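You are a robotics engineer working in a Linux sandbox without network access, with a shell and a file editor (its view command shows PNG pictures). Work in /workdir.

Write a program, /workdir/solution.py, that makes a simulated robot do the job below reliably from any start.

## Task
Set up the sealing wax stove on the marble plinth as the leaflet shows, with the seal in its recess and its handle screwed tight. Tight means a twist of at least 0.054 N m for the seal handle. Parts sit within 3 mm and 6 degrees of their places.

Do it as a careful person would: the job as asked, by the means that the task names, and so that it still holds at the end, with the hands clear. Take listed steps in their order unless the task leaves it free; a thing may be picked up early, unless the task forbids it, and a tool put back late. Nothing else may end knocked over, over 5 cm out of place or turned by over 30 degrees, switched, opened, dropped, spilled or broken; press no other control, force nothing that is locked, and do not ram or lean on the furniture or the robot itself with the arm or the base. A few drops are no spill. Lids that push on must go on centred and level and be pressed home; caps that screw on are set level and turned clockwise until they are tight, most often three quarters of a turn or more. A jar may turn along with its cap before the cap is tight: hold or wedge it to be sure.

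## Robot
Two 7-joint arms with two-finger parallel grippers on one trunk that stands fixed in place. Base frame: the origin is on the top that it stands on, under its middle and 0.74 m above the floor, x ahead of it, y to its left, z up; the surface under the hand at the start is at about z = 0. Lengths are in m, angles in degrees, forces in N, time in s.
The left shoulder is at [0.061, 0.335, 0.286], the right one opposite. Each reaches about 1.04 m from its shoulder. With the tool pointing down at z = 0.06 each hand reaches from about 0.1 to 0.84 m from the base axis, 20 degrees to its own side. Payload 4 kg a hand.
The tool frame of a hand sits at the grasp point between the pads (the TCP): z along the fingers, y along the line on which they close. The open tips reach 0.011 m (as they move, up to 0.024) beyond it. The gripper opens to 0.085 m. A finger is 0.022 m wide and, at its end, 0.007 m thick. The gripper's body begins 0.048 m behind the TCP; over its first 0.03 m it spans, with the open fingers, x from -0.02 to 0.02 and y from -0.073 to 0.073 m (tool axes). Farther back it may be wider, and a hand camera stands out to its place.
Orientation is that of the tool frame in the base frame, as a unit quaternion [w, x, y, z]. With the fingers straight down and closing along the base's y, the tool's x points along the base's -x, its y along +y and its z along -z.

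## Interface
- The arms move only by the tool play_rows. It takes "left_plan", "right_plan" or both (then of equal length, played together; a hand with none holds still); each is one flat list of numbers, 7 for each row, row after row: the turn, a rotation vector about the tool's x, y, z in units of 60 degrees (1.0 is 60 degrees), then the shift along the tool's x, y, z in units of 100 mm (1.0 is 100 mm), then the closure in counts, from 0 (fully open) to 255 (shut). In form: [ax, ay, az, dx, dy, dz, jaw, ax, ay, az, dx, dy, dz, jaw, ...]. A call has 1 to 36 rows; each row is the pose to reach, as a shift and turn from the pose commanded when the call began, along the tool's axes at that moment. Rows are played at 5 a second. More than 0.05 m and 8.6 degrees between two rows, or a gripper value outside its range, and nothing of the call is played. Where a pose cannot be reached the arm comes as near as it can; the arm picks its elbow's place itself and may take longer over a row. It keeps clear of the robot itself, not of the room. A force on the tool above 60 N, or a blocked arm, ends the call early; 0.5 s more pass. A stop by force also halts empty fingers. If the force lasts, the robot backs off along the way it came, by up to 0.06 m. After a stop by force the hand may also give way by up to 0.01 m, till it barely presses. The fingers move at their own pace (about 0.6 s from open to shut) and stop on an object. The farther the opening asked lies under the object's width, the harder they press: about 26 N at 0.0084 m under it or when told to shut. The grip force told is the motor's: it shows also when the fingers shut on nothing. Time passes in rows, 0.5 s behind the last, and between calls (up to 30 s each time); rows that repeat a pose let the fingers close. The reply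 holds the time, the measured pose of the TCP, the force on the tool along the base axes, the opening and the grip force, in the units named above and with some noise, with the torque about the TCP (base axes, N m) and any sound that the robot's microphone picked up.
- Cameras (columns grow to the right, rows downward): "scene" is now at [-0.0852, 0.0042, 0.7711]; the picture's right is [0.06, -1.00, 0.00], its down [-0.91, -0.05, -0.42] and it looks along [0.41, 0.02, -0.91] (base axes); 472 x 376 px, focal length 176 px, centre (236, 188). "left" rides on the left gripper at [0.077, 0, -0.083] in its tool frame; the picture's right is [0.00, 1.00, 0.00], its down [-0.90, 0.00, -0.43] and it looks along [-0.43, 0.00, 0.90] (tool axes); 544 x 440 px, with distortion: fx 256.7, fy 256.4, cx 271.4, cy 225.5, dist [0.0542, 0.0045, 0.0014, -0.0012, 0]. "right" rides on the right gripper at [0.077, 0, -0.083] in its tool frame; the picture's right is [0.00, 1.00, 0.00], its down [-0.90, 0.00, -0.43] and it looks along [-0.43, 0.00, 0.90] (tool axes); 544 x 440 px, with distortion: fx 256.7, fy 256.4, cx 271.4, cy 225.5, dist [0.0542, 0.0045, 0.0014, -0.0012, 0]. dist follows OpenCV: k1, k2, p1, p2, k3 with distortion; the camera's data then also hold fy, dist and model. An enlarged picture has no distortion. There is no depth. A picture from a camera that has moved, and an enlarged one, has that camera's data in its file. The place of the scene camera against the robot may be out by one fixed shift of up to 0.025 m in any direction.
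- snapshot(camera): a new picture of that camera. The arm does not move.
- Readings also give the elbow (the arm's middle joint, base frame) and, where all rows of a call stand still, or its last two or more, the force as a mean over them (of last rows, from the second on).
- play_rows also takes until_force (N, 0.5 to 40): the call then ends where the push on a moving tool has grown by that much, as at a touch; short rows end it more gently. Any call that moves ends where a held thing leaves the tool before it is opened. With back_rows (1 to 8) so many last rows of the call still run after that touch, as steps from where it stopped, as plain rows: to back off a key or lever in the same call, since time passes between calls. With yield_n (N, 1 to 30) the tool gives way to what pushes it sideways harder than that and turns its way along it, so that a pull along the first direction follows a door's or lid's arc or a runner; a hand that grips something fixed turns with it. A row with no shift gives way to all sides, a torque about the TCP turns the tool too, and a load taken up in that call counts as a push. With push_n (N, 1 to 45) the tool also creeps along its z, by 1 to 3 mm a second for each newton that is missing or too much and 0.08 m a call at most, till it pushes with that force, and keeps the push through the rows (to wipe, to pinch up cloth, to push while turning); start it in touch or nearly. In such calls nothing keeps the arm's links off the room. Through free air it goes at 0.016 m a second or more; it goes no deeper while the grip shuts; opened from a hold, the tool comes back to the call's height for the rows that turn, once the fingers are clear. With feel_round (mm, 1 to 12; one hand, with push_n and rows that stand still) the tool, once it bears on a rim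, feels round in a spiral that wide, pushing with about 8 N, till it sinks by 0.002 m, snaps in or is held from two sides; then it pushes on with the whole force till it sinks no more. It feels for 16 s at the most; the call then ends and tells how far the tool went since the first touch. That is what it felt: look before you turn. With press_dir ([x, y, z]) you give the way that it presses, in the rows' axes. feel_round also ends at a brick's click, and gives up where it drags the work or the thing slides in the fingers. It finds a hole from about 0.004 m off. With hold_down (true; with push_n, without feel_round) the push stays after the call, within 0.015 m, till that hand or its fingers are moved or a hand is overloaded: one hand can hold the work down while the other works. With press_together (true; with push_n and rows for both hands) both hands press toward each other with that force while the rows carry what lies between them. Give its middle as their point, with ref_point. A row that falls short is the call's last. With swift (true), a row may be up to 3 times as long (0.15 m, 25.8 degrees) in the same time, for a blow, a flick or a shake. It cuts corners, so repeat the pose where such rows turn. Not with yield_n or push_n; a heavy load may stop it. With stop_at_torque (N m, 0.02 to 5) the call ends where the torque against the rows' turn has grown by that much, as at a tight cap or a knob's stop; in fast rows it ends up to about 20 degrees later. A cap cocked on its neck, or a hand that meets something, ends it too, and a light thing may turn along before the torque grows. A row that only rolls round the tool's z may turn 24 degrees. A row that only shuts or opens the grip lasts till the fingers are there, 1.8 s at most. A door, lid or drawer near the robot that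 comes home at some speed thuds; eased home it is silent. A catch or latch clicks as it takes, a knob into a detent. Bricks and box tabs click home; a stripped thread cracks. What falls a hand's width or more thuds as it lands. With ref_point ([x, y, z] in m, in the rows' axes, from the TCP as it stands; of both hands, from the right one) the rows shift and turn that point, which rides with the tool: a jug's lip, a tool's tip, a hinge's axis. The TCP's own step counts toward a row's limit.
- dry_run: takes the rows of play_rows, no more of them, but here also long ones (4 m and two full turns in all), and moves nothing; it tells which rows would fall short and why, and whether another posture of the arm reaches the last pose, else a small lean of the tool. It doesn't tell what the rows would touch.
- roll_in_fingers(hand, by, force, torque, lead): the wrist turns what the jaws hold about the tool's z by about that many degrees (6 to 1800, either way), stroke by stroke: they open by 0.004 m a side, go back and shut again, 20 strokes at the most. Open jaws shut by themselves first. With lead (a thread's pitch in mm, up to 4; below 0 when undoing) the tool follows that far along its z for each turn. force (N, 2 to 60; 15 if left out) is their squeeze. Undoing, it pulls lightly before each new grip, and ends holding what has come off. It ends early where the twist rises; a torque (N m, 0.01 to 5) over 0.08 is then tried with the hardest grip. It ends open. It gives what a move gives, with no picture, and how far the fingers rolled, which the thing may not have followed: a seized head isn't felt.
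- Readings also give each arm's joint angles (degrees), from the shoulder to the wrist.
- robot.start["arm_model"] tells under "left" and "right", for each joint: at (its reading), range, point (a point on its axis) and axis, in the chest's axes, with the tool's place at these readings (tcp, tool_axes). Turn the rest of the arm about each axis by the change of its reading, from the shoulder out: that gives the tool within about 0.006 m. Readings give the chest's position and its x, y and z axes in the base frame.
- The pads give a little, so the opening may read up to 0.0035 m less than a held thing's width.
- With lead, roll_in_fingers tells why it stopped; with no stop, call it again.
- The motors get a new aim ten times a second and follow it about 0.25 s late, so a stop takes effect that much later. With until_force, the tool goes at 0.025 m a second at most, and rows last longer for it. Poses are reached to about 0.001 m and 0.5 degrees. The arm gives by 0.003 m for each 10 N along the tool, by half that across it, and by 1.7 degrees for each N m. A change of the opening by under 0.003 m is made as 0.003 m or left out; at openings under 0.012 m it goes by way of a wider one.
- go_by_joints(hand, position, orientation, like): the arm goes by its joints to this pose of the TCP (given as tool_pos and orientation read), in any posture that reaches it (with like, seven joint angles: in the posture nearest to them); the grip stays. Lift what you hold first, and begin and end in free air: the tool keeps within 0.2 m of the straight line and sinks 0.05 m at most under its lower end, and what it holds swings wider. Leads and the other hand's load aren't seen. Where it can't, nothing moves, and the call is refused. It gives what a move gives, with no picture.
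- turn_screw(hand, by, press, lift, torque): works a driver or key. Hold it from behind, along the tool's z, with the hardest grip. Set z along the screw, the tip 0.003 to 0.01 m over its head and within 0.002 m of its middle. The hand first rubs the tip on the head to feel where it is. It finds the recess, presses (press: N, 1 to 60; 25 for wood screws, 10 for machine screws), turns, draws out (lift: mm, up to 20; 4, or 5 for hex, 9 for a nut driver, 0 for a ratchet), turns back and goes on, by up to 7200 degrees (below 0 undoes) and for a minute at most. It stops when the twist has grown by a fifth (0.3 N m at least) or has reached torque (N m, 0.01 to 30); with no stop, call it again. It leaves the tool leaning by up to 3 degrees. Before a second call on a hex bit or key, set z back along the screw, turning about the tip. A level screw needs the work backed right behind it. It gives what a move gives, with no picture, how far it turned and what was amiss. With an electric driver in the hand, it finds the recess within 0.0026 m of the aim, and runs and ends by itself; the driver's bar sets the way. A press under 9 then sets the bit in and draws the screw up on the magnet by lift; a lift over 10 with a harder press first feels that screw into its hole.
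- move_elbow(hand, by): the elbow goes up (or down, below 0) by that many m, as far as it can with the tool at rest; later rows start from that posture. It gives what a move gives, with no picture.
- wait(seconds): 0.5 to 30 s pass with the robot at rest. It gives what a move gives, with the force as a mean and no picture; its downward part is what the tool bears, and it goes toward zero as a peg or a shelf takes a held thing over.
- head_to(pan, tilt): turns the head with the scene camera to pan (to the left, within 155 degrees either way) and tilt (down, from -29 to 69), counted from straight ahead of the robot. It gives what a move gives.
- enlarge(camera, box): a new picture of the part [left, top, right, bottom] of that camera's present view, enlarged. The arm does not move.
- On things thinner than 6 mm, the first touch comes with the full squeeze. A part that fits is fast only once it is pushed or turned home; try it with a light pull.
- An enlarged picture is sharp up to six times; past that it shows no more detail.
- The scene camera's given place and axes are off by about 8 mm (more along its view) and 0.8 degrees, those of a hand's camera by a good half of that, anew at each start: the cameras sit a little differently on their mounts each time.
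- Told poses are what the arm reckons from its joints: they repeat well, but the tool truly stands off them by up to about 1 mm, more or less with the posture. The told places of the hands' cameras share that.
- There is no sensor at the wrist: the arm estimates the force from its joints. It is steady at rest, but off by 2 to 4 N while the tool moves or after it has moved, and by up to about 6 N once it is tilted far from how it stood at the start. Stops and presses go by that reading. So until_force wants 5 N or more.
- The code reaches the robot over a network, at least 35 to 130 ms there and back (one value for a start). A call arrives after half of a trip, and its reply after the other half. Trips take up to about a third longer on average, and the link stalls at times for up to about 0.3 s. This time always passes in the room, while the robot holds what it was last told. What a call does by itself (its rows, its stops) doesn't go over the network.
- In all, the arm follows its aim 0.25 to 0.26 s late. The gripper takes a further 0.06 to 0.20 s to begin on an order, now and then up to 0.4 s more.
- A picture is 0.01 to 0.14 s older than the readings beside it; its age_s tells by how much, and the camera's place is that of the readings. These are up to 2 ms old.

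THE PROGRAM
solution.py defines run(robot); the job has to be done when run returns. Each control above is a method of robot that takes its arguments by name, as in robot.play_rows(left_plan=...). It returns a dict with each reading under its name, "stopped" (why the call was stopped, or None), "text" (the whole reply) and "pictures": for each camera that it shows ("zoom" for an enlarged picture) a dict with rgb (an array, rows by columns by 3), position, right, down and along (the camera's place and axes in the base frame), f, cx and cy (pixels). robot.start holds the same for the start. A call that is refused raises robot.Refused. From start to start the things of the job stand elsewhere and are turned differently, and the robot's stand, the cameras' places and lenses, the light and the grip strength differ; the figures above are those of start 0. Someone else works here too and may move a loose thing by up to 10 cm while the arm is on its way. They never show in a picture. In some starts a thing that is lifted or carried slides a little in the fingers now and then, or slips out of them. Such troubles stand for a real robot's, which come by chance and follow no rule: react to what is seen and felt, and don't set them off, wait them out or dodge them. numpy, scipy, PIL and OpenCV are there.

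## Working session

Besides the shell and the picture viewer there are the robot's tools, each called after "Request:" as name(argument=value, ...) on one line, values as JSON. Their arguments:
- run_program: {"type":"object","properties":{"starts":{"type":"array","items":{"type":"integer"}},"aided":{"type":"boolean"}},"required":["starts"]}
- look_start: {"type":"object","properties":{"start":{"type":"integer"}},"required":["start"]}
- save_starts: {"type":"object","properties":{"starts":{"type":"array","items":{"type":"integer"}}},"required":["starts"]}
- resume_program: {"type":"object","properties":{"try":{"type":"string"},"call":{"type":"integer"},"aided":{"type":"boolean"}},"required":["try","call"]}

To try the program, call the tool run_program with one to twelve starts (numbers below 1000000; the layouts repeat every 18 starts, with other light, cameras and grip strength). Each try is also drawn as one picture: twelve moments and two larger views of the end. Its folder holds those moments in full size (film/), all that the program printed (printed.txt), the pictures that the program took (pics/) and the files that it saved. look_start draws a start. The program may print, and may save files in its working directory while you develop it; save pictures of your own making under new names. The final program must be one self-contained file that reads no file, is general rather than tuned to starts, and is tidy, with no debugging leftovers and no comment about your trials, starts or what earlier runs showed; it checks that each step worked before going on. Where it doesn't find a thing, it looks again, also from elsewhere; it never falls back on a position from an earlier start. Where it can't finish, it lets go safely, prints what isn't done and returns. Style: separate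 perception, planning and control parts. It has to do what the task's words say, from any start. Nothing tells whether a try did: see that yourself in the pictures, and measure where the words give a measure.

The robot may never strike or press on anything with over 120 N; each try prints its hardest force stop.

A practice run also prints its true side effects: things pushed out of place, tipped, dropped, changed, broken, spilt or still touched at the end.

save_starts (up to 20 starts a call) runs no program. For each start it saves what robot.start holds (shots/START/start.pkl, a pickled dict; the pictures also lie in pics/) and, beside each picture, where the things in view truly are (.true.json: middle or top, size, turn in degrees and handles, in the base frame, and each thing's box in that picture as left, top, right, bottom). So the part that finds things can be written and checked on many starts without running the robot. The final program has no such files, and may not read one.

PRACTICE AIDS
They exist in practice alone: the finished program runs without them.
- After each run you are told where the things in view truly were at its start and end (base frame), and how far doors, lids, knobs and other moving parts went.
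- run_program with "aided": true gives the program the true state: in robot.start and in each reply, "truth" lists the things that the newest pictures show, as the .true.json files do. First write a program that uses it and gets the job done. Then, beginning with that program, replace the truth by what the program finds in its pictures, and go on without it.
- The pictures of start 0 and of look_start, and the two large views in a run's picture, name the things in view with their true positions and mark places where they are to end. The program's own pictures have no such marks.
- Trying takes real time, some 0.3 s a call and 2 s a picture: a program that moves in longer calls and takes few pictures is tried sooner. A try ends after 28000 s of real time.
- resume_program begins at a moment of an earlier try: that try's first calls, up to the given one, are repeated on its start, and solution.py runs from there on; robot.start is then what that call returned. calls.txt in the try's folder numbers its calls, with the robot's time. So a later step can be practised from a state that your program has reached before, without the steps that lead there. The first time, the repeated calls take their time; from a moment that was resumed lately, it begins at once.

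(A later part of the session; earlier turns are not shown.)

```bash
cd /workdir && wc -l src/*.py && cat src/10_geometry.py
```

```text
  409 src/10_geometry.py
  269 src/20_perception.py
  213 src/25_scene.py
  453 src/30_planning.py
  207 src/40_control.py
  376 src/50_job.py
 1927 total
"""Sets up the sealing wax stove as its leaflet shows.

The file has five parts: shapes, perception, planning, control and the job itself.
Lengths are in metres (shape tables in millimetres), angles in degrees, poses 4 x 4 matrices.
"""
from collections import namedtuple
from contextlib import suppress
from dataclasses import dataclass, field
from functools import cached_property, lru_cache
from itertools import islice, product

import cv2
import numpy as np
from scipy.ndimage import maximum_filter1d
from scipy.spatial import ConvexHull
from scipy.spatial.transform import Rotation

MM = 1e-3
X, Y, Z = np.eye(3)


# ======================================================================================
# Shapes: poses, solids, and the things of the job
# ======================================================================================

def shift(offset):
    pose = np.eye(4)
    pose[:3, 3] = offset
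    return pose


def at(x, y, z):
    return shift(np.array([x, y, z]) * MM)


def turn(axis, degrees=1.0):
    """The pose that turns about axis by degrees times the length of axis."""
    pose = np.eye(4)
    pose[:3, :3] = cv2.Rodrigues(np.radians(np.asarray(axis, float) * degrees))[0]
    return pose


def turn_about(point, axis, degrees=1.0):
    return shift(point) @ turn(axis, degrees) @ shift(-np.asarray(point))


def inverse(pose):
    result = np.eye(4)
    result[:3, :3] = pose[:3, :3].T
    result[:3, 3] = -pose[:3, 3] @ pose[:3, :3]
    return result


def carry(pose, points):
    return points @ pose[:3, :3].T + pose[:3, 3]


def length(vectors):
    return np.sqrt(np.square(vectors).sum(-1))


def unit(vectors):
    return vectors / (length(vectors)[..., None] + 1e-12)


def angle_between(a, b):
    return np.degrees(np.arccos(np.clip((unit(a) * unit(b)).sum(-1), -1, 1)))


def rotation_vector(pose):
    return Rotation.from_matrix(pose[..., :3, :3]).as_rotvec(degrees=True)


def heading(vector):
    return np.degrees(np.arctan2(vector[..., 1], vector[..., 0]))


def wrap(degrees, period=360.0):
    return (degrees + period / 2) % period - period / 2


def aligning(a, b):
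    """The axis and angle of the least turn that brings direction a onto direction b."""
    axis = np.cross(a, b)
    if length(axis) < 1e-9:
        axis = np.cross(a, X if abs(a[0]) < 0.9 else Y)
    return unit(axis), angle_between(a, b)


def spread(low, high, spacing):
    """The middles of equal cells, about spacing long, between low and high."""
    count = max(1, round((high - low) / spacing))
    return low + (np.arange(count) + 0.5) * (high - low) / count


def span(low, high, spacing):
    """Equal steps, spacing long at most, from low to high."""
    return np.linspace(low, high, int(np.ceil((high - low) / spacing)) + 1)


class Solid:
    """A simple body within a shape. An edge point has a tangent and the normals of two faces."""

    def __init__(self, colour, frame):
        self.colour, self.frame, self.into = colour, frame, inverse(frame)

    def distance(self, points):
        return self.own_distance(carry(self.into, points))

    def edges(self, eye):
        points, *directions = self.own_edges(carry(self.into, eye))
        return [carry(self.frame, points)] + [d @ self.frame[:3, :3].T for d in directions]

    def surface(self, spacing):
        points = self.own_surface(spacing)
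        return carry(self.frame, points)


def outside(a, b):
    """The distance from a corner's two faces, given the signed distance from each."""
    return np.where((a > 0) & (b > 0), np.hypot(a, b), np.maximum(a, b))


class Round(Solid):
    """A body turned about its z, from (z, radius) pairs."""

    def __init__(self, colour, profile, frame=np.eye(4)):
        super().__init__(colour, frame)
        self.z, self.r = np.array(profile, float).T * MM

    def own_distance(self, p):
        radial = np.hypot(p[..., 0], p[..., 1]) - np.interp(p[..., 2], self.z, self.r)
        return outside(radial, np.maximum(self.z[0] - p[..., 2], p[..., 2] - self.z[-1]))

    def side(self, z, phi):
        """Points of the turned side, with the slope's direction and the normal at them."""
        k = np.clip(np.searchsorted(self.z, z) - 1, 0, len(self.z) - 2)
        slope = (np.diff(self.r) / np.diff(self.z))[k][:, None]
        out = np.stack([np.cos(phi), np.sin(phi), 0 * phi], 1)
        points = out * np.interp(z, self.z, self.r)[:, None] + np.outer(z, Z)
        return points, unit(out * slope + Z), unit(out - slope * Z)

    def ring(self, k):
        """The edge points round the profile's kth corner, and whether that is one of the two rims."""
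        count = int(np.clip(self.r[k] / MM * 3, 10, 48))
        phi = spread(0, 2 * np.pi, 2 * np.pi / count)
        (points, _, below), (_, _, above) = (self.side(np.full(count, self.z[k] + d), phi) for d in (-1e-7, 1e-7))
        rim = np.full(count, k in (0, len(self.z) - 1))
        if rim[0]:
            above = np.tile(Z if k else -Z, (count, 1))
        return points, unit(np.cross(Z, below)), below, above, rim

    @cached_property
    def rings(self):
        return [np.concatenate(column) for column in zip(*map(self.ring, range(len(self.z))))]

    def own_edges(self, eye):
        *rings, rim = self.rings
        facing = [((eye - rings[0]) * normals).sum(1) > 0 for normals in rings[2:]]
        rings = [column[rim | (facing[0] != facing[1])] for column in rings]
        z = spread(self.z[0], self.z[-1], 2 * MM)
        radius = np.interp(z, self.z, self.r)
        slope = (np.interp(z + 1e-6, self.z, self.r) - radius) / 1e-6
        cosine = (radius + slope * (eye[2] - z)) / (np.hypot(eye[0], eye[1]) + 1e-9)
        z, half = z[abs(cosine) < 0.9], np.arccos(cosine[abs(cosine) < 0.9])
        points, tangents, normals = self.side(np.r_[z, z], np.arctan2(eye[1], eye[0]) + np.r_[half, -half])
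        lean = 0.01 * unit(eye - points)
        limbs = (points, tangents, normals + lean, normals - lean)
        return [np.vstack(pair) for pair in zip(rings, limbs)]

    def own_surface(self, spacing):
        rings = [(z, np.interp(z, self.z, self.r)) for z in np.union1d(self.z, span(*self.z[[0, -1]], spacing))]
        rings += [(self.z[end], r) for end in (0, -1) for r in spread(0, self.r[end], spacing)]
        return np.array([(r * np.cos(phi), r * np.sin(phi), z) for z, r in rings
                         for phi in spread(0, 2 * np.pi, min(spacing / r, np.pi / 4))])


class Block(Solid):
    """A box about the origin of its frame, with the edges along its z rounded."""

    def __init__(self, colour, size, frame, rounding=0.0):
        super().__init__(colour, frame)
        self.half, self.rounding = np.array(size, float) * MM / 2, rounding * MM

    def own_distance(self, p):
        x, y = (abs(p[..., k]) - self.half[k] + self.rounding for k in (0, 1))
        return outside(outside(x, y) - self.rounding, abs(p[..., 2]) - self.half[2])

    @cached_property
    def creases(self):
        rows = []
        for along, a, b in ((X, Y, Z), (Y, X, Z), (Z, X, Y))[:2 if self.rounding else 3]:
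            reach = self.half @ along - self.rounding
            for sa, sb, t in product((-1, 1), (-1, 1), spread(-reach, reach, max(2 * MM, reach / 12))):
                rows.append(((sa * a + sb * b) * self.half + t * along, along, sa * a, sb * b))
        return list(np.array(rows).transpose(1, 0, 2))

    def own_edges(self, eye):
        return self.creases

    def own_surface(self, spacing):
        points = np.array(list(product(*(span(-half, half, spacing) for half in self.half))))
        points = points[(abs(points) > self.half - 1e-6).any(1)]
        core = np.clip(points[:, :2], self.rounding - self.half[:2], self.half[:2] - self.rounding)
        beyond = points[:, :2] - core
        points[:, :2] = core + unit(beyond) * np.minimum(length(beyond), self.rounding)[:, None]
        return points


@dataclass(eq=False)
class Shape:
    """Solids less holes.

    order: how often it repeats about its z (0: every turn looks alike).
    mark: the colour that gives it away in a picture, with that patch's middle and radius.
    rests: the tilts about its y at which it lies on a level floor.
    leans: (tilt, spin about its z) pairs in which it may lean on a step.
    reversible: whether its two ends are alike.
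    """
    name: str
    solids: list
    holes: list = field(default_factory=list)
    order: int = 1
    mark: tuple = None
    rests: tuple = (0,)
    leans: tuple = ()
    reversible: bool = False

    def distance(self, points):
        result = np.min([solid.distance(points) for solid in self.solids], 0)
        for hole in self.holes:
            result = np.maximum(result, -hole.distance(points))
        return result

    @cached_property
    def skin(self):
        """Points all over the surface, closer together on the smaller solids."""
        sizes = [length(np.ptp(solid.surface(1.0), axis=0)) for solid in self.solids]
        return np.vstack([solid.surface(max(4 * MM, size / 12)) for solid, size in zip(self.solids, sizes)])

    @cached_property
    def corners(self):
        """The corners of the box round it."""
        return np.array(list(product(*zip(self.skin.min(0), self.skin.max(0)))))

    @cached_property
    def middle(self):
        return self.corners.mean(0)

    @cached_property
    def radius(self):
        return length(self.skin - self.middle).max()

    @cached_property
    def girth(self):
        return 2 * length(self.skin[:, :2]).max()

    @cached_property
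    def end_for_end(self):
        return turn_about(self.middle, X, 180)

    def misfit(self, a, b):
        """How far two poses of the shape lie apart, and by what angle, taking those that look alike as one."""
        change = inverse(a) @ b
        tilt = angle_between(change[:3, 2], Z)
        spin = abs(wrap(heading(change[:3, 0]), 360 / self.order)) if self.order else 0
        return length(carry(change, self.middle) - self.middle), max(spin, min(tilt, 180 - tilt * self.reversible))

    def nearest_rest(self, up):
        """Of the shape's own directions that point up when it rests, the nearest to up."""
        spins = range(0, 360, 360 // self.order) if self.order else [heading(up)]
        ups = [carry(turn(Z, spin) @ turn(Y, tilt), Z) for tilt, spin in product(self.rests, spins)]
        return max(ups, key=lambda rest: rest @ up)

    def edges(self, eye):
        """The edge points that show from eye: points, tangents, outward, colours, on the outline."""
        columns = []
        for solid in self.solids + self.holes:
            points, tangents, first, second = solid.edges(eye)
            hollow = solid in self.holes
            first = -first if hollow else first
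            facing = [np.einsum("ij,ij->i", normal, eye - points) > 0 for normal in (first, second)]
            shown = facing[1] & (second[:, 2] ** 2 > 0.9) if hollow else facing[0] | facing[1]
            outline = facing[0] != facing[1]
            for other in self.solids:
                if not hollow and other is not solid and other.colour == solid.colour:
                    outline[outline] = ~meets(other, points[outline], points[outline] - eye)
            colours = np.full(len(points), solid.colour)
            columns.append([c[shown] for c in (points, tangents, first + second, colours, outline)])
        columns = [np.concatenate(column) for column in zip(*columns)]
        shown = ~meets(self, columns[0], eye - columns[0])
        return [column[shown] for column in columns]


def meets(body, points, directions):
    """Which of the rays from the points run into the body."""
    return body.distance(points[:, None] + unit(directions)[:, None] * RAY_STEPS[:, None]).min(1) < -0.1 * MM


RAY_STEPS = np.r_[0.5, 1, 2, 3.5, np.arange(5, 30, 3), np.arange(32, 115, 6)] * MM
BLUE, WHITE, DARK, BRASS, WOOD, TAN, PURPLE, MIRROR = range(8)

# The plinth's own frame: x runs from the ring to the recess, z = 0 is its underside.
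RING_X, RECESS_X, PLINTH_TOP = -35, 52, 24
CORNERS = [(-21, -21), (-21, 21), (21, 21), (21, -21)]
BOARD_TOP = 11 * MM

BOARD = Shape("board", [Block(BLUE, (280, 800, 11), at(0, 0, 5.5))])
HOLDER = Shape("pillar holder", [Block(TAN, (30, 30, 12), at(0, 0, 6), 3)], [Round(TAN, [(2, 3.4), (12, 3.4)])])
STAND = Shape("plate stand", [Block(TAN, (36, 36, 12), at(0, 0, 6), 3)])
REST = Shape("spoon rest", [Block(TAN, (60, 60, 12), at(0, 0, 6), 3)], [Round(TAN, [(0, 14.4), (12, 14.4)])])
PEG = Shape("peg", [Round(TAN, [(0, 3.5), (13, 3.5)])])
# What is built onto the board, in the board's own frame.
FITTINGS = [(HOLDER, at(x, y, 11)) for x, y in product((-80, -10), (240, 300))]
FITTINGS += [(STAND, at(20, 160, 11)), (REST, at(30, -260, 11)), (PEG, at(-76, -248, 11))]

PLINTH = Shape(
    "plinth",
    [Block(WHITE, (170, 100, 24), at(0, 0, 12), 8),
     Round(BRASS, [(24, 21.8), (29, 21.8)], at(RING_X, 0, 0)),
     Block(PURPLE, (24.9, 24.9, 0.1), at(RECESS_X, 0, 17.95))],
    [Round(BRASS, [(24, 19.6), (29, 19.6)], at(RING_X, 0, 0)),
     Block(WHITE, (24.9, 24.9, 6), at(RECESS_X, 0, 21))]
    + [Round(WHITE, [(14, 3.4), (24, 3.4)], at(RING_X + x, y, 0)) for x, y in CORNERS],
    mark=(WHITE, (0, 0, 24), 55))
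TEA_LIGHT = Shape(
    "tea light",
    [Round(MIRROR, [(0, 19), (15.9, 18.99)]), Round(WHITE, [(15.9, 19), (16, 19)])],
    order=0, mark=(WHITE, (0, 0, 16), 19), rests=(0, 90, 180), leans=((10, 0), (20, 0)))
WICK = 17.5 * MM * Z
PILLAR = Shape(
    "pillar",
    [Round(BRASS, [(0, 2), (1.5, 3), (9, 3)]), Round(BRASS, [(9, 6), (57, 6)]),
     Round(BRASS, [(57, 3), (64.5, 3), (66, 2)])],
    order=0, mark=(BRASS, (0, 0, 33), 9), rests=(0, 90, 180), leans=((75, 0), (60, 0)), reversible=True)
PLATE = Shape(
    "plate", [Block(DARK, (58, 58, 8), at(0, 0, 4), 4)],
    [Round(DARK, [(0, 14.4), (8, 14.4)])] + [Round(DARK, [(0, 3.74), (8, 3.74)], at(x, y, 0)) for x, y in CORNERS],
    order=4, mark=(DARK, (0, 0, 8), 30), leans=((15, 0),))
SPOON = Shape(
    "spoon",
    [Round(BRASS, [(-9.1, 7.9), (-5.2, 12.2), (0, 13.6)]), Round(BRASS, [(0, 18), (2.1, 18)]),
     Round(BRASS, [(0, 1.9), (22.8, 1.9)], at(-16, 0, 2.3) @ turn(Y, -74.7)),
     Round(WOOD, [(37.7, 4.5), (50, 6.2), (82.8, 6.2), (88, 4)], at(0, 0, 8.7) @ turn(Y, -90))],
    mark=(PURPLE, (0, 0, 5), 11), rests=(9,), leans=((0, 0), (17, 0)))
HEAD = Shape(
    "seal head",
    [Block(BRASS, (24, 24, 14), at(0, 0, 7)), Round(BRASS, [(14, 8.3), (17, 8.3)]),
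     Round(BRASS, [(17, 4.15), (25.8, 4.15), (27, 3)])],
    order=4, mark=(BRASS, (0, 0, 9), 13), rests=(0, 90, 125, 180), leans=((20, 45), (35, 0), (65, 0)))
HANDLE = Shape(
    "seal handle",
    [Round(BRASS, [(0, 9.3), (13.9, 9.3)]),
     Round(WOOD, [(13.9, 8.5), (24, 6.2), (32, 8.7), (40, 11.2), (48, 14.1), (56, 14.45), (62, 14.45),
                  (66, 14.1), (70, 11.2), (75, 3.9)])],
    order=0, mark=(WOOD, (0, 0, 52), 15), rests=(0, 84), leans=((74, 0), (96, 0)))

# The leaflet's steps: each part with its seat in the plinth's frame.
STEPS = [(TEA_LIGHT, at(RING_X, 0, 24))] + [(PILLAR, at(RING_X + x, y, 15)) for x, y in CORNERS]
STEPS += [(PLATE, at(RING_X, 0, 72)), (SPOON, at(RING_X, 0, 80)),
          (HEAD, at(RECESS_X, 0, 18)), (HANDLE, at(RECESS_X, 0, 41))]
SCREWED_HOME = at(RECESS_X, 0, 36)


def tip_reach(gap):
    """How far the finger tips stand beyond the tool's point; they swing forward as they close."""
    return (11 + np.sqrt(57 ** 2 - (gap / MM / 2 - 5) ** 2) - np.sqrt(57 ** 2 - 37.5 ** 2)) * MM


def pads(gap):
    half, tip = gap / MM / 2, tip_reach(gap) / MM
    return [Block(DARK, (22, 39, 7.5), at(0, side * (half + 3.75), tip - 19.5) @ turn(X, 90), 4) for side in (-1, 1)]


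def fingers(gap):
    half, tip = gap / MM / 2, tip_reach(gap) / MM
    links = [(Block(DARK, (18, 9, 34), at(0, side * (half + 10), tip - 24)),
              Block(DARK, (36, 38, 20), at(0, side * (half + 14), tip - 51))) for side in (-1, 1)]
    return pads(gap) + [link for pair in links for link in pair]


PALM = [Block(DARK, (38, 146, 58), at(0, 0, -77)), Round(DARK, [(-190, 42), (-106, 38)]),
        Round(DARK, [(-330, 48), (-190, 46)]), Block(DARK, (26, 34, 38), at(-44, 0, -104)),
        Block(DARK, (66, 40, 44), at(68, 0, -104)), Block(DARK, (50, 90, 32), at(56, 0, -158))]


@lru_cache(maxsize=None)
def hand(gap_mm):
    """The hand with its camera and wrist in the tool frame, for an opening in whole millimetres."""
    return Shape("hand", fingers(gap_mm * MM) + PALM)


@dataclass(eq=False)
class Thing:
    """A shape at a pose. views are the pictures in which it has been seen there."""
    shape: Shape
    pose: np.ndarray
    views: list = field(default_factory=list)

    @property
    def middle(self):
        return carry(self.pose, self.shape.middle)

    @property
    def bottom(self):
        return carry(self.pose, self.shape.skin)[:, 2].min()

    def distance(self, points):
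        return self.shape.distance(carry(inverse(self.pose), points))
```

```bash
cd /workdir && cat src/30_planning.py
```

```text
# ======================================================================================
# Planning: what the arms reach, how to hold a part, where to put it, and the way there
# ======================================================================================

SHOULDERS = {"left": np.array([0.061, 0.335, 0.286]), "right": np.array([0.061, -0.335, 0.286])}
TABLE_HALVES = {"left": np.array([0.20, 0.16, 0.0]), "right": np.array([0.20, -0.21, 0.0])}
UPPER_ARM, FOREARM, WRIST_TO_TOOL = 0.421, 0.3144, 0.3095
FINGER_PLAY = 9  # mm that the jaws open wider than a part
STAND_OFF = at(0, 0, -70)  # where the hand waits before a grasp and after it
ROW_SHIFT, ROW_TURN = 0.04, 8.0
SWIVELS = (0, -25, 25, -50, 50)  # of the elbow from its highest place, about the line from shoulder to wrist
LINK_RADIUS, LONGEST_HOP = 0.048, 75
# What a travelling hand keeps clear of everything. A loaded one goes lower, so that a fall is short.
ROOM, CARRYING_ROOM, LEAST_ROOM = 20 * MM, 10 * MM, 3 * MM
LIFTS = np.r_[0:100:8, 100:300:20] * MM
BULGES = (0, 0.05, -0.05, 0.11, -0.11, 0.18, -0.18)  # by which a way may swing out sideways

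MAST = Shape("mast", [Round(DARK, [(0, 51), (60, 51), (70, 45), (800, 45)]), Block(DARK, (300, 200, 800), at(-130, 0, 400))])
TRUNK = Shape("trunk", MAST.solids + [Round(WHITE, [(0, 46), (340, 46)], shift(shoulder * [1, 1, 0]))
                                      for shoulder in SHOULDERS.values()])

# The pads close on point, where the part is width wide; their tips reach one of bites beyond it
# and one of offsets to the side (all mm). They close across its z, unless it is held lengthwise.
Hold = namedtuple("Hold", "point width bites offsets cost lengthwise", defaults=[(0,), 0, False])
# The part sinks by depth into its seat and is pressed on by up to press (both mm), with the tool
# leaning by lean at most. Between two grasps it can be set down on the board at any of tilts, each at its cost.
Handling = namedtuple("Handling", "holds depth press lean tilts")
HANDLING = {
    TEA_LIGHT: Handling([Hold((0, 0, 8), 38, (6, 1, -1), (0, 5, -5)), Hold((0, 0, 8), 16, (4, -6), (0,), 4, True)],
                        5, 3, 15, {0: 0, 15: 2, 90: 11, 180: 25}),
    PILLAR: Handling([Hold((0, 0, z), 12, (10, 4, 1), cost=cost) for z, cost in ((45, 0), (21, 0.2), (55, 1), (11, 1))]
                     + [Hold((0, 0, z), 6, (4, 1), cost=4) for z in (-2, 68)] + [Hold((0, 0, 33), 66, (4, 2), (0, 7, -7), 5, True)],
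                     9, 3, 62, {90: 0, 0: 15}),
    PLATE: Handling([Hold((0, 0, 4), 58, (7, 2), (0, 12, -12))], 9, 3, 15, {0: 0}),
    SPOON: Handling([Hold((x, 0, 8.7), 12, (6, 3.5), cost=cost) for x, cost in ((-58, 0), (-68, 0.4), (-78, 1))],
                    9, 0, 25, {0: 0}),
    HEAD: Handling([Hold((0, 0, 7), 24, (5, 2, -1), (0, 4, -4))], 6, 3, 15, {0: 0, 15: 2, 30: 4, 90: 11, 125: 16}),
    HANDLE: Handling([Hold((0, 0, 57), 29, (10, 6), (0, 5, -5)), Hold((0, 0, 7), 19, (6, 4), (0, 5, -5), 2)],
                     4, 3, 3, {0: 0, 84: 10}),
}

Posture = namedtuple("Posture", "joints cost")
Stance = namedtuple("Stance", "points axes tool")  # where the joints and the tool are
Grip = namedtuple("Grip", "pose width")  # the tool's pose in the part's frame, and the part's width in mm
Transfer = namedtuple("Transfer", "side grip goal")


def lean_of(tools):
    return angle_between(tools[..., :3, 2], -Z)


def raised(pose, height):
    return shift(height * Z) @ pose


def angle_about(axis, a, b):
    return np.degrees(np.arctan2((np.cross(a, b) * axis).sum(-1), (a * b).sum(-1)))


def posture(side, tools, swivel):
    """Rough joint angles for these tool poses, and a cost that grows towards the arm's limits, to infinity."""
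    pointing, shoulder = tools[..., :3, 2], SHOULDERS[side]
    to_wrist = tools[..., :3, 3] - WRIST_TO_TOOL * pointing - shoulder
    stretch, along = length(to_wrist)[..., None], unit(to_wrist)
    hinge = unit(np.cross(Z, along))
    outward = np.cos(np.radians(swivel)) * np.cross(along, hinge) + np.sin(np.radians(swivel)) * hinge
    cosine = np.clip((UPPER_ARM ** 2 - FOREARM ** 2 + stretch ** 2) / (2 * stretch * UPPER_ARM), -1, 1)
    upper = cosine * along + np.sqrt(1 - cosine ** 2) * outward
    fore = unit(to_wrist - UPPER_ARM * upper)
    elbow_axis, wrist_axis = np.cross(outward, along), unit(np.cross(fore, pointing))
    shoulder_axis = unit(np.cross(Z, upper))
    shoulder_axis *= np.where((shoulder_axis * elbow_axis).sum(-1) < 0, -1, 1)[..., None]
    sense = np.sign(shoulder[1])
    joints = [sense * angle_about(Z, shoulder_axis, Y), angle_about(shoulder_axis, Z, upper),
              sense * angle_about(upper, shoulder_axis, elbow_axis), angle_between(upper, fore),
              sense * angle_about(fore, elbow_axis, wrist_axis), angle_between(fore, pointing),
              sense * angle_about(pointing, wrist_axis, -tools[..., :3, 1])]
    elbow = shoulder + UPPER_ARM * upper
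    from_mast = MAST.distance(np.array([elbow - 0.12 * upper, elbow, elbow + 0.15 * fore, elbow + 0.3 * fore])).min(0)
    cost = (lean_of(tools) / 40) ** 2 + (swivel / 60) ** 2
    for value, easy, limit in ((abs(joints[0]), 110, 168), (joints[1], 10, -15), (abs(joints[2]), 45, 120),
                               (joints[3], 135, 143), (joints[3], 84, 36), (abs(joints[4]), 60, 160),
                               (joints[5], 90, 112), (joints[5], 35, 12), (abs(joints[6]), 105, 168),
                               (from_mast, 0.12, 0.07)):
        share = np.maximum((value - easy) / (limit - easy), 0)
        cost += np.where(share > 1, np.inf, 2 * share ** 2)
    return Posture(np.stack(joints, -1), cost)


def easiest(side, tools, *nearby):
    """The posture for each tool pose whose swivel does best for it and the nearby poses together."""
    postures = [[posture(side, poses, swivel) for poses in (tools, *nearby)] for swivel in SWIVELS]
    joints = np.array([row[0].joints for row in postures])
    costs = np.array([[each.cost for each in row] for row in postures]).mean(1)
    return Posture(np.take_along_axis(joints, costs.argmin(0)[None, ..., None], 0)[0], costs.min(0))


def journey(before, after):
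    """A rough cost of moving an arm between two sets of joint angles."""
    return abs(after - before).max(-1) / 200


class Chain:
    """An arm's joints, as the robot describes them."""

    def __init__(self, model, chest):
        self.angles, self.limits = np.array(model["at"]), np.array(model["range"])
        self.points, self.axes = np.add(model["point"], chest), unit(np.array(model["axis"]))
        self.tool = shift(np.add(model["tcp"], chest)) @ turn(rotation_vector(np.transpose(model["tool_axes"])))

    def stance(self, joints):
        pose, points, axes = np.eye(4), [], []
        for point, axis, change in zip(self.points, self.axes, joints - self.angles):
            points.append(carry(pose, point))
            axes.append(pose[:3, :3] @ axis)
            pose = pose @ turn_about(point, axis, change)
        return Stance(np.array(points), np.array(axes), pose @ self.tool)

    def solve(self, target, joints):
        """The joint angles near these that bring the tool to the target; None if there are none."""
        for _ in range(12):
            points, axes, tool = self.stance(joints)
            error = np.r_[(target - tool)[:3, 3], 0.3 * np.radians(rotation_vector(target @ inverse(tool)))]
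            if length(error) < 0.02 * MM:
                return joints if (abs(joints - self.limits.mean(1)) < np.ptp(self.limits, axis=1) / 2).all() else None
            slopes = np.c_[np.cross(axes, tool[:3, 3] - points), 0.3 * axes]
            joints = joints + np.degrees(slopes @ np.linalg.solve(slopes.T @ slopes + 1e-4 * np.eye(6), error))
        return None

    def spine(self, joints):
        """Points along the middle of the upper arm and the forearm."""
        shoulder, elbow, wrist = self.stance(joints).points[[1, 3, 5]]
        return np.vstack([np.linspace(shoulder, elbow, 9)[3:], np.linspace(elbow, wrist, 7)[1:]])

    def links(self, joints):
        """The upper arm and the forearm, as things in another arm's way."""
        corners = self.stance(joints).points[[1, 3, 5]]
        for start, end in zip(corners, corners[1:]):
            radius, reach = LINK_RADIUS / MM, length(end - start) / MM
            link = Shape("link", [Round(WHITE, [(-radius, radius), (reach + radius, radius)])])
            yield Thing(link, shift(start) @ turn(*aligning(Z, end - start)))


def hand_points(tool, gap_mm):
    """Points on the hand, and the margin that each wants: the farther from the tips, the more."""
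    skin = hand(gap_mm).skin
    return carry(tool, skin), 0.06 * (skin[:, 2].max() - skin[:, 2])


def obstacles(scene, *left_out):
    fixed = [scene.board, scene.leaflet] if scene.board else []
    return [Thing(TRUNK, np.eye(4))] + fixed + scene.others(*left_out)


def clearance(things, points, margins=0.0, enough=ROOM):
    """How far each set of points stays from the table and the things, beyond the margins; enough at most."""
    margins, flat = np.broadcast_to(margins, points.shape[:-1]), points.reshape(-1, 3)
    gaps, reach = np.minimum(points[..., 2] - margins, enough), enough + margins.max()
    least, most = flat.min(0), flat.max(0)
    for thing in things:
        corners = carry(thing.pose, thing.shape.corners)
        low, high = corners.min(0) - reach, corners.max(0) + reach
        if (low < most).all() and (least < high).all():
            near = ((low < points) & (points < high)).all(-1)
            gaps[near] = np.minimum(gaps[near], thing.distance(points[near]) - margins[near])
    return gaps.min(-1)


def crowding(things, tool, width):
    """The cost of coming to this pose and closing the hand there: infinite where it would run into something."""
    least = np.inf
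    for pose, gap_mm in ((tool, width + FINGER_PLAY), (tool, width), (tool @ STAND_OFF, width + FINGER_PLAY)):
        least = min(least, clearance(things, *hand_points(pose, gap_mm)))
        if least < -1.5 * MM:
            return np.inf
    return 2 * np.exp((0.5 - least / MM) / 1.5)


def hand_frames(thing, hold):
    """The ways to turn a hand for the hold, in the thing's frame: the jaws about level, the fingers pointing down."""
    order, up = thing.shape.order, thing.pose[2, :3]
    first = unit(np.cross(up, Z)) if order == 0 and abs(up[2]) < 0.95 else Y
    across = [carry(turn(Z, spin), first) for spin in range(0, 360, {0: 15, 1: 180, 4: 90}[order])]
    for closing in (Z, -Z) if hold.lengthwise else across:
        if abs(closing @ up) < 0.5:
            down, frame = unit(closing * (closing @ up) - up), at(*hold.point)
            frame[:3, :3] = np.c_[np.cross(closing, down), closing, down]
            yield frame


def grasps(thing):
    """The grips in which the thing can be taken from above, and their costs."""
    grips, costs = [], []
    for hold in HANDLING[thing.shape].holds:
        frames = np.reshape(list(hand_frames(thing, hold)), (-1, 4, 4))
        for lean, bite, offset in product(range(-60, 61, 10), hold.bites, hold.offsets):
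            approach = turn(Y, lean) @ at(offset, 0, bite - tip_reach(hold.width * MM) / MM)
            grips += [Grip(pose, hold.width) for pose in frames @ approach]
            costs += [hold.cost + 0.08 * (hold.bites[0] - bite) + 0.05 * abs(offset)] * len(frames)
    behind_fingers = [max(0, -carry(inverse(grip.pose), thing.shape.middle)[0]) for grip in grips]
    return grips, np.array(costs) + 40 * np.array(behind_fingers)


@dataclass
class Goals:
    """Poses to bring a part to, their costs, and how far the tool may lean there."""
    poses: np.ndarray
    costs: np.ndarray
    lean: float = 70.0


def seat_goals(shape, seat):
    poses = np.array([seat @ turn(Z, spin) for spin in range(0, 360, 360 // shape.order if shape.order else 15)])
    poses = np.vstack([poses, poses @ shape.end_for_end]) if shape.reversible else poses
    return Goals(poses, np.zeros(len(poses)), HANDLING[shape].lean)


def open_places(scene, thing, count=5):
    """Places on the board with room all round for the hand, near the thing and the plinth."""
    grid = product(span(-0.10, 0.06, 0.02), span(-0.36, 0.36, 0.02), [BOARD_TOP + 8 * MM])
    places = carry(scene.board.pose, np.array(list(grid)))
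    others = scene.others(thing)
    room = np.min([other.distance(places) for other in others], 0) - thing.shape.radius
    tools = np.array([shift(place + 0.06 * Z) @ turn(X, 180) for place in places])
    costs = np.minimum(*(easiest(side, tools).cost for side in SHOULDERS)) + np.exp((0.04 - room) / 0.012)
    for anchor in [thing] + [other for other in others if other.shape is PLINTH]:
        costs += 2 * length(places - anchor.middle)
    chosen = []
    for k in np.argsort(costs):
        if len(chosen) < count and room[k] > 0.012 and all(length(places[k] - place) > 0.07 for place, _ in chosen):
            chosen.append((places[k], costs[k]))
    return chosen


def regrasp_strain(pose):
    """How hard it is to come at a lying thing from between above and its top, so as to set it upright."""
    slanted = shift(pose[:3, 3]) @ turn(*aligning(Z, Z + pose[:3, 2]))
    tools = np.array([slanted @ turn(Z, heading(pose[:3, 2]) + yaw) @ turn(X, 180) for yaw in (0, 180)])
    return min(6, *(easiest(side, tools).cost.min() for side in SHOULDERS))


def staging_goals(scene, thing):
    """Poses on the open board in which the thing can wait for another grasp; the more upright the better."""
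    axis, tilt = aligning(Z, thing.pose[:3, 2])
    poses, costs = [], []
    for (place, cost), (new_tilt, price) in product(open_places(scene, thing), HANDLING[thing.shape].tilts.items()):
        if new_tilt < tilt + 14 or thing.shape.reversible:
            rest = Thing(thing.shape, turn(axis, new_tilt - tilt) @ thing.pose)
            rest.pose = shift([*-rest.middle[:2], BOARD_TOP - rest.bottom]) @ rest.pose
            for yaw in range(0, 360, 30):
                poses.append(shift(place * [1, 1, 0]) @ turn(Z, yaw) @ rest.pose)
                costs.append(cost + price + (regrasp_strain(poses[-1]) if new_tilt > 45 else 0))
    return Goals(np.reshape(poses, (-1, 4, 4)), np.array(costs))


@lru_cache(maxsize=None)
def hand_corners(gap_mm):
    skin = hand(gap_mm).skin
    return skin[ConvexHull(skin).vertices].astype(np.float32)


def transfers(scene, thing, goals, arms, held=None):
    """Ways to bring the thing to one of the goals, the best first.

    arms maps each side that may do it to its joint angles; held is the grip if it has the thing already.
    """
    things, known = obstacles(scene, thing), {}
    grips, grip_costs = ([held], 0) if held else grasps(thing)
    if not grips or not len(goals.poses):
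        return

    def crowded(tool, width):
        key = (width, *np.round(tool[:3] * [50, 50, 50, 2000]).ravel())
        if key not in known:
            known[key] = crowding(things, tool, width)
        return known[key]

    poses = np.array([grip.pose for grip in grips])
    picks, puts = thing.pose @ poses, goals.poses[:, None] @ poses
    possible = np.nonzero(lean_of(puts) <= goals.lean)
    lowest = (puts[possible][:, 2, :3].astype(np.float32) @ hand_corners(grips[0].width).T).min(1)
    possible = tuple(index[lowest + puts[possible][:, 2, 3] > BOARD_TOP] for index in possible)
    costs = np.full((len(arms), *puts.shape[:2]), np.inf)
    for k, (side, joints) in enumerate(arms.items()):
        pick, put = (easiest(side, tools, tools @ STAND_OFF) for tools in (picks, puts[possible]))
        costs[k][possible] = put.cost + journey(pick.joints[possible[1]], put.joints)
        costs[k] += goals.costs[:, None] + grip_costs
        if not held:
            costs[k] += pick.cost + 2 * journey(joints, pick.joints)
    pick_checked, put_checked = np.full(len(grips), bool(held)), np.zeros(puts.shape[:2], bool)
    while len(known) < 2000:
        arm, goal, grasp = np.unravel_index(costs.argmin(), costs.shape)
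        width = grips[grasp].width
        if np.isinf(costs[arm, goal, grasp]):
            return
        if not pick_checked[grasp]:
            fits = thing.distance(hand_points(picks[grasp], width + FINGER_PLAY)[0]).min() > 2 * MM
            costs[:, :, grasp] += crowded(picks[grasp], width) if fits else np.inf
            pick_checked[grasp] = True
        elif not put_checked[goal, grasp]:
            costs[:, goal, grasp] += crowded(puts[goal, grasp], width)
            put_checked[goal, grasp] = True
        else:
            yield Transfer(list(arms)[arm], grips[grasp], goals.poses[goal])
            alike = effort(puts[goal, grasp], puts) if held else effort(picks[grasp], picks)
            costs[arm] = np.where(alike < 0.05, np.inf, costs[arm])


def effort(a, b):
    """A rough cost of moving the tool between two poses."""
    cosine = ((a[..., :3, :3] * b[..., :3, :3]).sum((-1, -2)) - 1) / 2
    return np.arccos(np.clip(cosine, -1, 1)) / 6 + length(a[..., :3, 3] - b[..., :3, 3])


def apart(a, b):
    """The distance and the angle between two poses."""
    return length(a[:3, 3] - b[:3, 3]), length(rotation_vector(inverse(a) @ b))


def line(start, end, step=ROW_SHIFT):
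    """The poses of a straight move, one for each row."""
    distance, angle = apart(start, end)
    turning = rotation_vector(inverse(start) @ end)
    count = max(1, int(np.ceil(max(distance / step, angle / ROW_TURN))))
    return [shift((end - start)[:3, 3] * share) @ start @ turn(turning, share)
            for share in np.arange(1, count + 1) / count]


class Router:
    """Finds ways for one arm, with its hand and its load, among the things."""

    def __init__(self, chain, things, gap_mm, load=None):
        """load: the points of what the hand holds, in the tool's frame."""
        self.chain, self.things, self.loaded = chain, things, load is not None
        self.room = CARRYING_ROOM if self.loaded else ROOM
        self.points, self.margins = (column[::3] for column in hand_points(np.eye(4), gap_mm))
        if self.loaded:
            self.points, self.margins = np.vstack([self.points, load]), np.r_[self.margins, np.zeros(len(load))]

    def tools(self, joints):
        return np.array([self.chain.stance(each).tool for each in joints])

    def gaps(self, tools):
        return clearance(self.things, np.array([carry(tool, self.points) for tool in tools]), self.margins, self.room)

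    def route(self, here, end, headroom):
        """The joint angles to go by from here to end, or None if there is no clear way."""
        stations = np.linspace(here, end, 3 + int(length((end - here) * [1, 1, 1, 1, 0.6, 0.6, 0.25]) / 2.5))
        direct, ways = self.tools(stations), []
        first, last = self.gaps(direct[[0, -1]])
        gain = (0.7 * np.arange(len(direct)) - 1) * MM  # a way from a cramped end may take a while to get clear
        least = np.minimum(LEAST_ROOM, np.minimum(first + gain, last + gain[::-1]))
        for bulge in BULGES:
            tools = self.bent(direct, bulge)
            lifts = self.lifts(tools, least, headroom)
            heights = tools[:, 2, 3] + lifts
            tools[:, 2, 3] = np.maximum(heights, maximum_filter1d(heights * (self.loaded | (lifts > 0)), 3))
            lack = self.room - self.gaps(tools)
            if (lack < self.room - least).all():
                ways.append((tools[:, 2, 3].mean() + 0.15 * abs(bulge) + 3 * lack.max() + 10 * lack.mean(), tools))
                if not self.loaded and lack.max() < self.room / 2:
                    break
        for _, tools in sorted(ways, key=lambda way: way[0]):
            path = [self.chain.solve(tool, joints) for tool, joints in zip(tools, stations)]
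            if all(joints is not None for joints in path) and self.links_clear(path):
                rise, sink = (tools[k, 2, 3] > direct[k, 2, 3] + MM for k in (0, -1))
                return path[:1] * int(rise) + self.hops(np.array(path)) + [end] * int(sink)
        return None

    def bent(self, tools, bulge):
        """The poses swung out sideways; with a load, also lowered to the lower end."""
        tools = tools.copy()
        sideways = unit(np.cross(Z, tools[-1, :3, 3] - tools[0, :3, 3]))
        tools[:, :3, 3] += np.outer(np.sin(np.linspace(0, np.pi, len(tools))), bulge * sideways)
        if self.loaded:
            tools[1:-1, 2, 3] = tools[[0, -1], 2, 3].min()
        return tools

    def lifts(self, tools, least, headroom):
        """How far to raise each pose, weighing height against room."""
        gaps = np.full((len(LIFTS), len(tools)), self.room)
        cramped = np.full(len(tools), True)
        for row, lift in zip(gaps, LIFTS + headroom):
            if cramped.any():
                row[cramped] = self.gaps(raised(tools[cramped], lift))
                cramped &= row < self.room
        return headroom + LIFTS[(LIFTS[:, None] + 12 * (self.room - gaps) + (gaps <= least)).argmin(0)]

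    def links_clear(self, path):
        spines = np.array([self.chain.spine(joints) for joints in path])
        gaps = clearance(self.things, spines, LINK_RADIUS)
        return gaps.min() > min(2 * LEAST_ROOM, gaps[0] - MM, gaps[-1] - MM)

    def hops(self, path):
        """A few of the path's joint angles, between which the arm may go straight without losing room or height."""
        if len(path) < 3:
            return [path[-1]]
        planned, straight = self.tools(path), self.tools(np.linspace(path[0], path[-1], len(path)))
        astray = (straight - planned)[:, :3, 3]
        too_high = self.loaded and astray[:, 2].max() > 15 * MM
        too_near = (self.gaps(straight) < self.gaps(planned) - 2 * MM).any()
        if not too_high and not too_near and abs(path[-1] - path[0])[:6].max() < LONGEST_HOP:
            return [path[-1]]
        split = 1 + length(astray[1:-1]).argmax() if too_high or too_near else len(path) // 2
        return self.hops(path[:split + 1]) + self.hops(path[split:])


def end_postures(chain, side, here, target, then):
    """Joint angles at the target, the best first, from which the poses in then are in reach as well."""
    options = [posture(side, np.array([target, *then]), swivel) for swivel in SWIVELS]
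    for cost, joints in sorted(((cost.mean() + journey(here, joints[0]), joints[0]) for joints, cost in options),
                               key=lambda option: option[0]):
        if np.isfinite(cost) and (joints := chain.solve(target, joints)) is not None:
            yield joints


def vantage(point, height, yaw=0.0, lean=0.0):
    """The tool pose that puts the camera so high, looking at point from the side given by yaw."""
    tool = turn(Z, yaw) @ turn(Y, lean) @ turn(X, 180)
    camera = tool @ CAMERA_MOUNT
    eye = point + camera[:3, 2] * (height - point[2]) / camera[2, 2]
    return shift(eye - camera[:3, 3]) @ tool


def vantages(sides, point, height, yaws, leans):
    """For each yaw that can be had, the arm and the tool pose that look at point most easily.

    sides is called for the arms to choose from, the handier one first.
    """
    for yaw in yaws:
        order = sides()
        side, tool = min(((side, vantage(point, height, yaw, lean)) for side, lean in product(order, leans)),
                         key=lambda option: easiest(*option).cost + 1.5 * order.index(option[0]))
        if np.isfinite(easiest(side, tool).cost):
            yield side, tool


def lookouts(sides, point):
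    """Where to search the table from: over the point first, then over each quarter, from one side after another."""
    quarters = [*TABLE_HALVES.values(), np.array([0.20, 0.55, 0]), np.array([0.20, -0.58, 0])]
    aims = [point * [1, 1, 0]] + sorted(quarters, key=lambda aim: length(aim - point))
    for yaw, aim in product((0, 90, -90, 180), aims):
        yield from vantages(sides, aim, 0.40, [yaw], (-12, 7))


def parking(side, joints):
    """Where an arm waits at its side of the table, turned so that it gets there soon."""
    place = shift([0.30, 0.58 * np.sign(SHOULDERS[side][1]), 0.22])
    tools = np.array([place @ turn(Z, yaw) @ turn(X, 180) for yaw in range(0, 360, 30)])
    postures = easiest(side, tools)
    return tools[(postures.cost + journey(joints, postures.joints)).argmin()]
```

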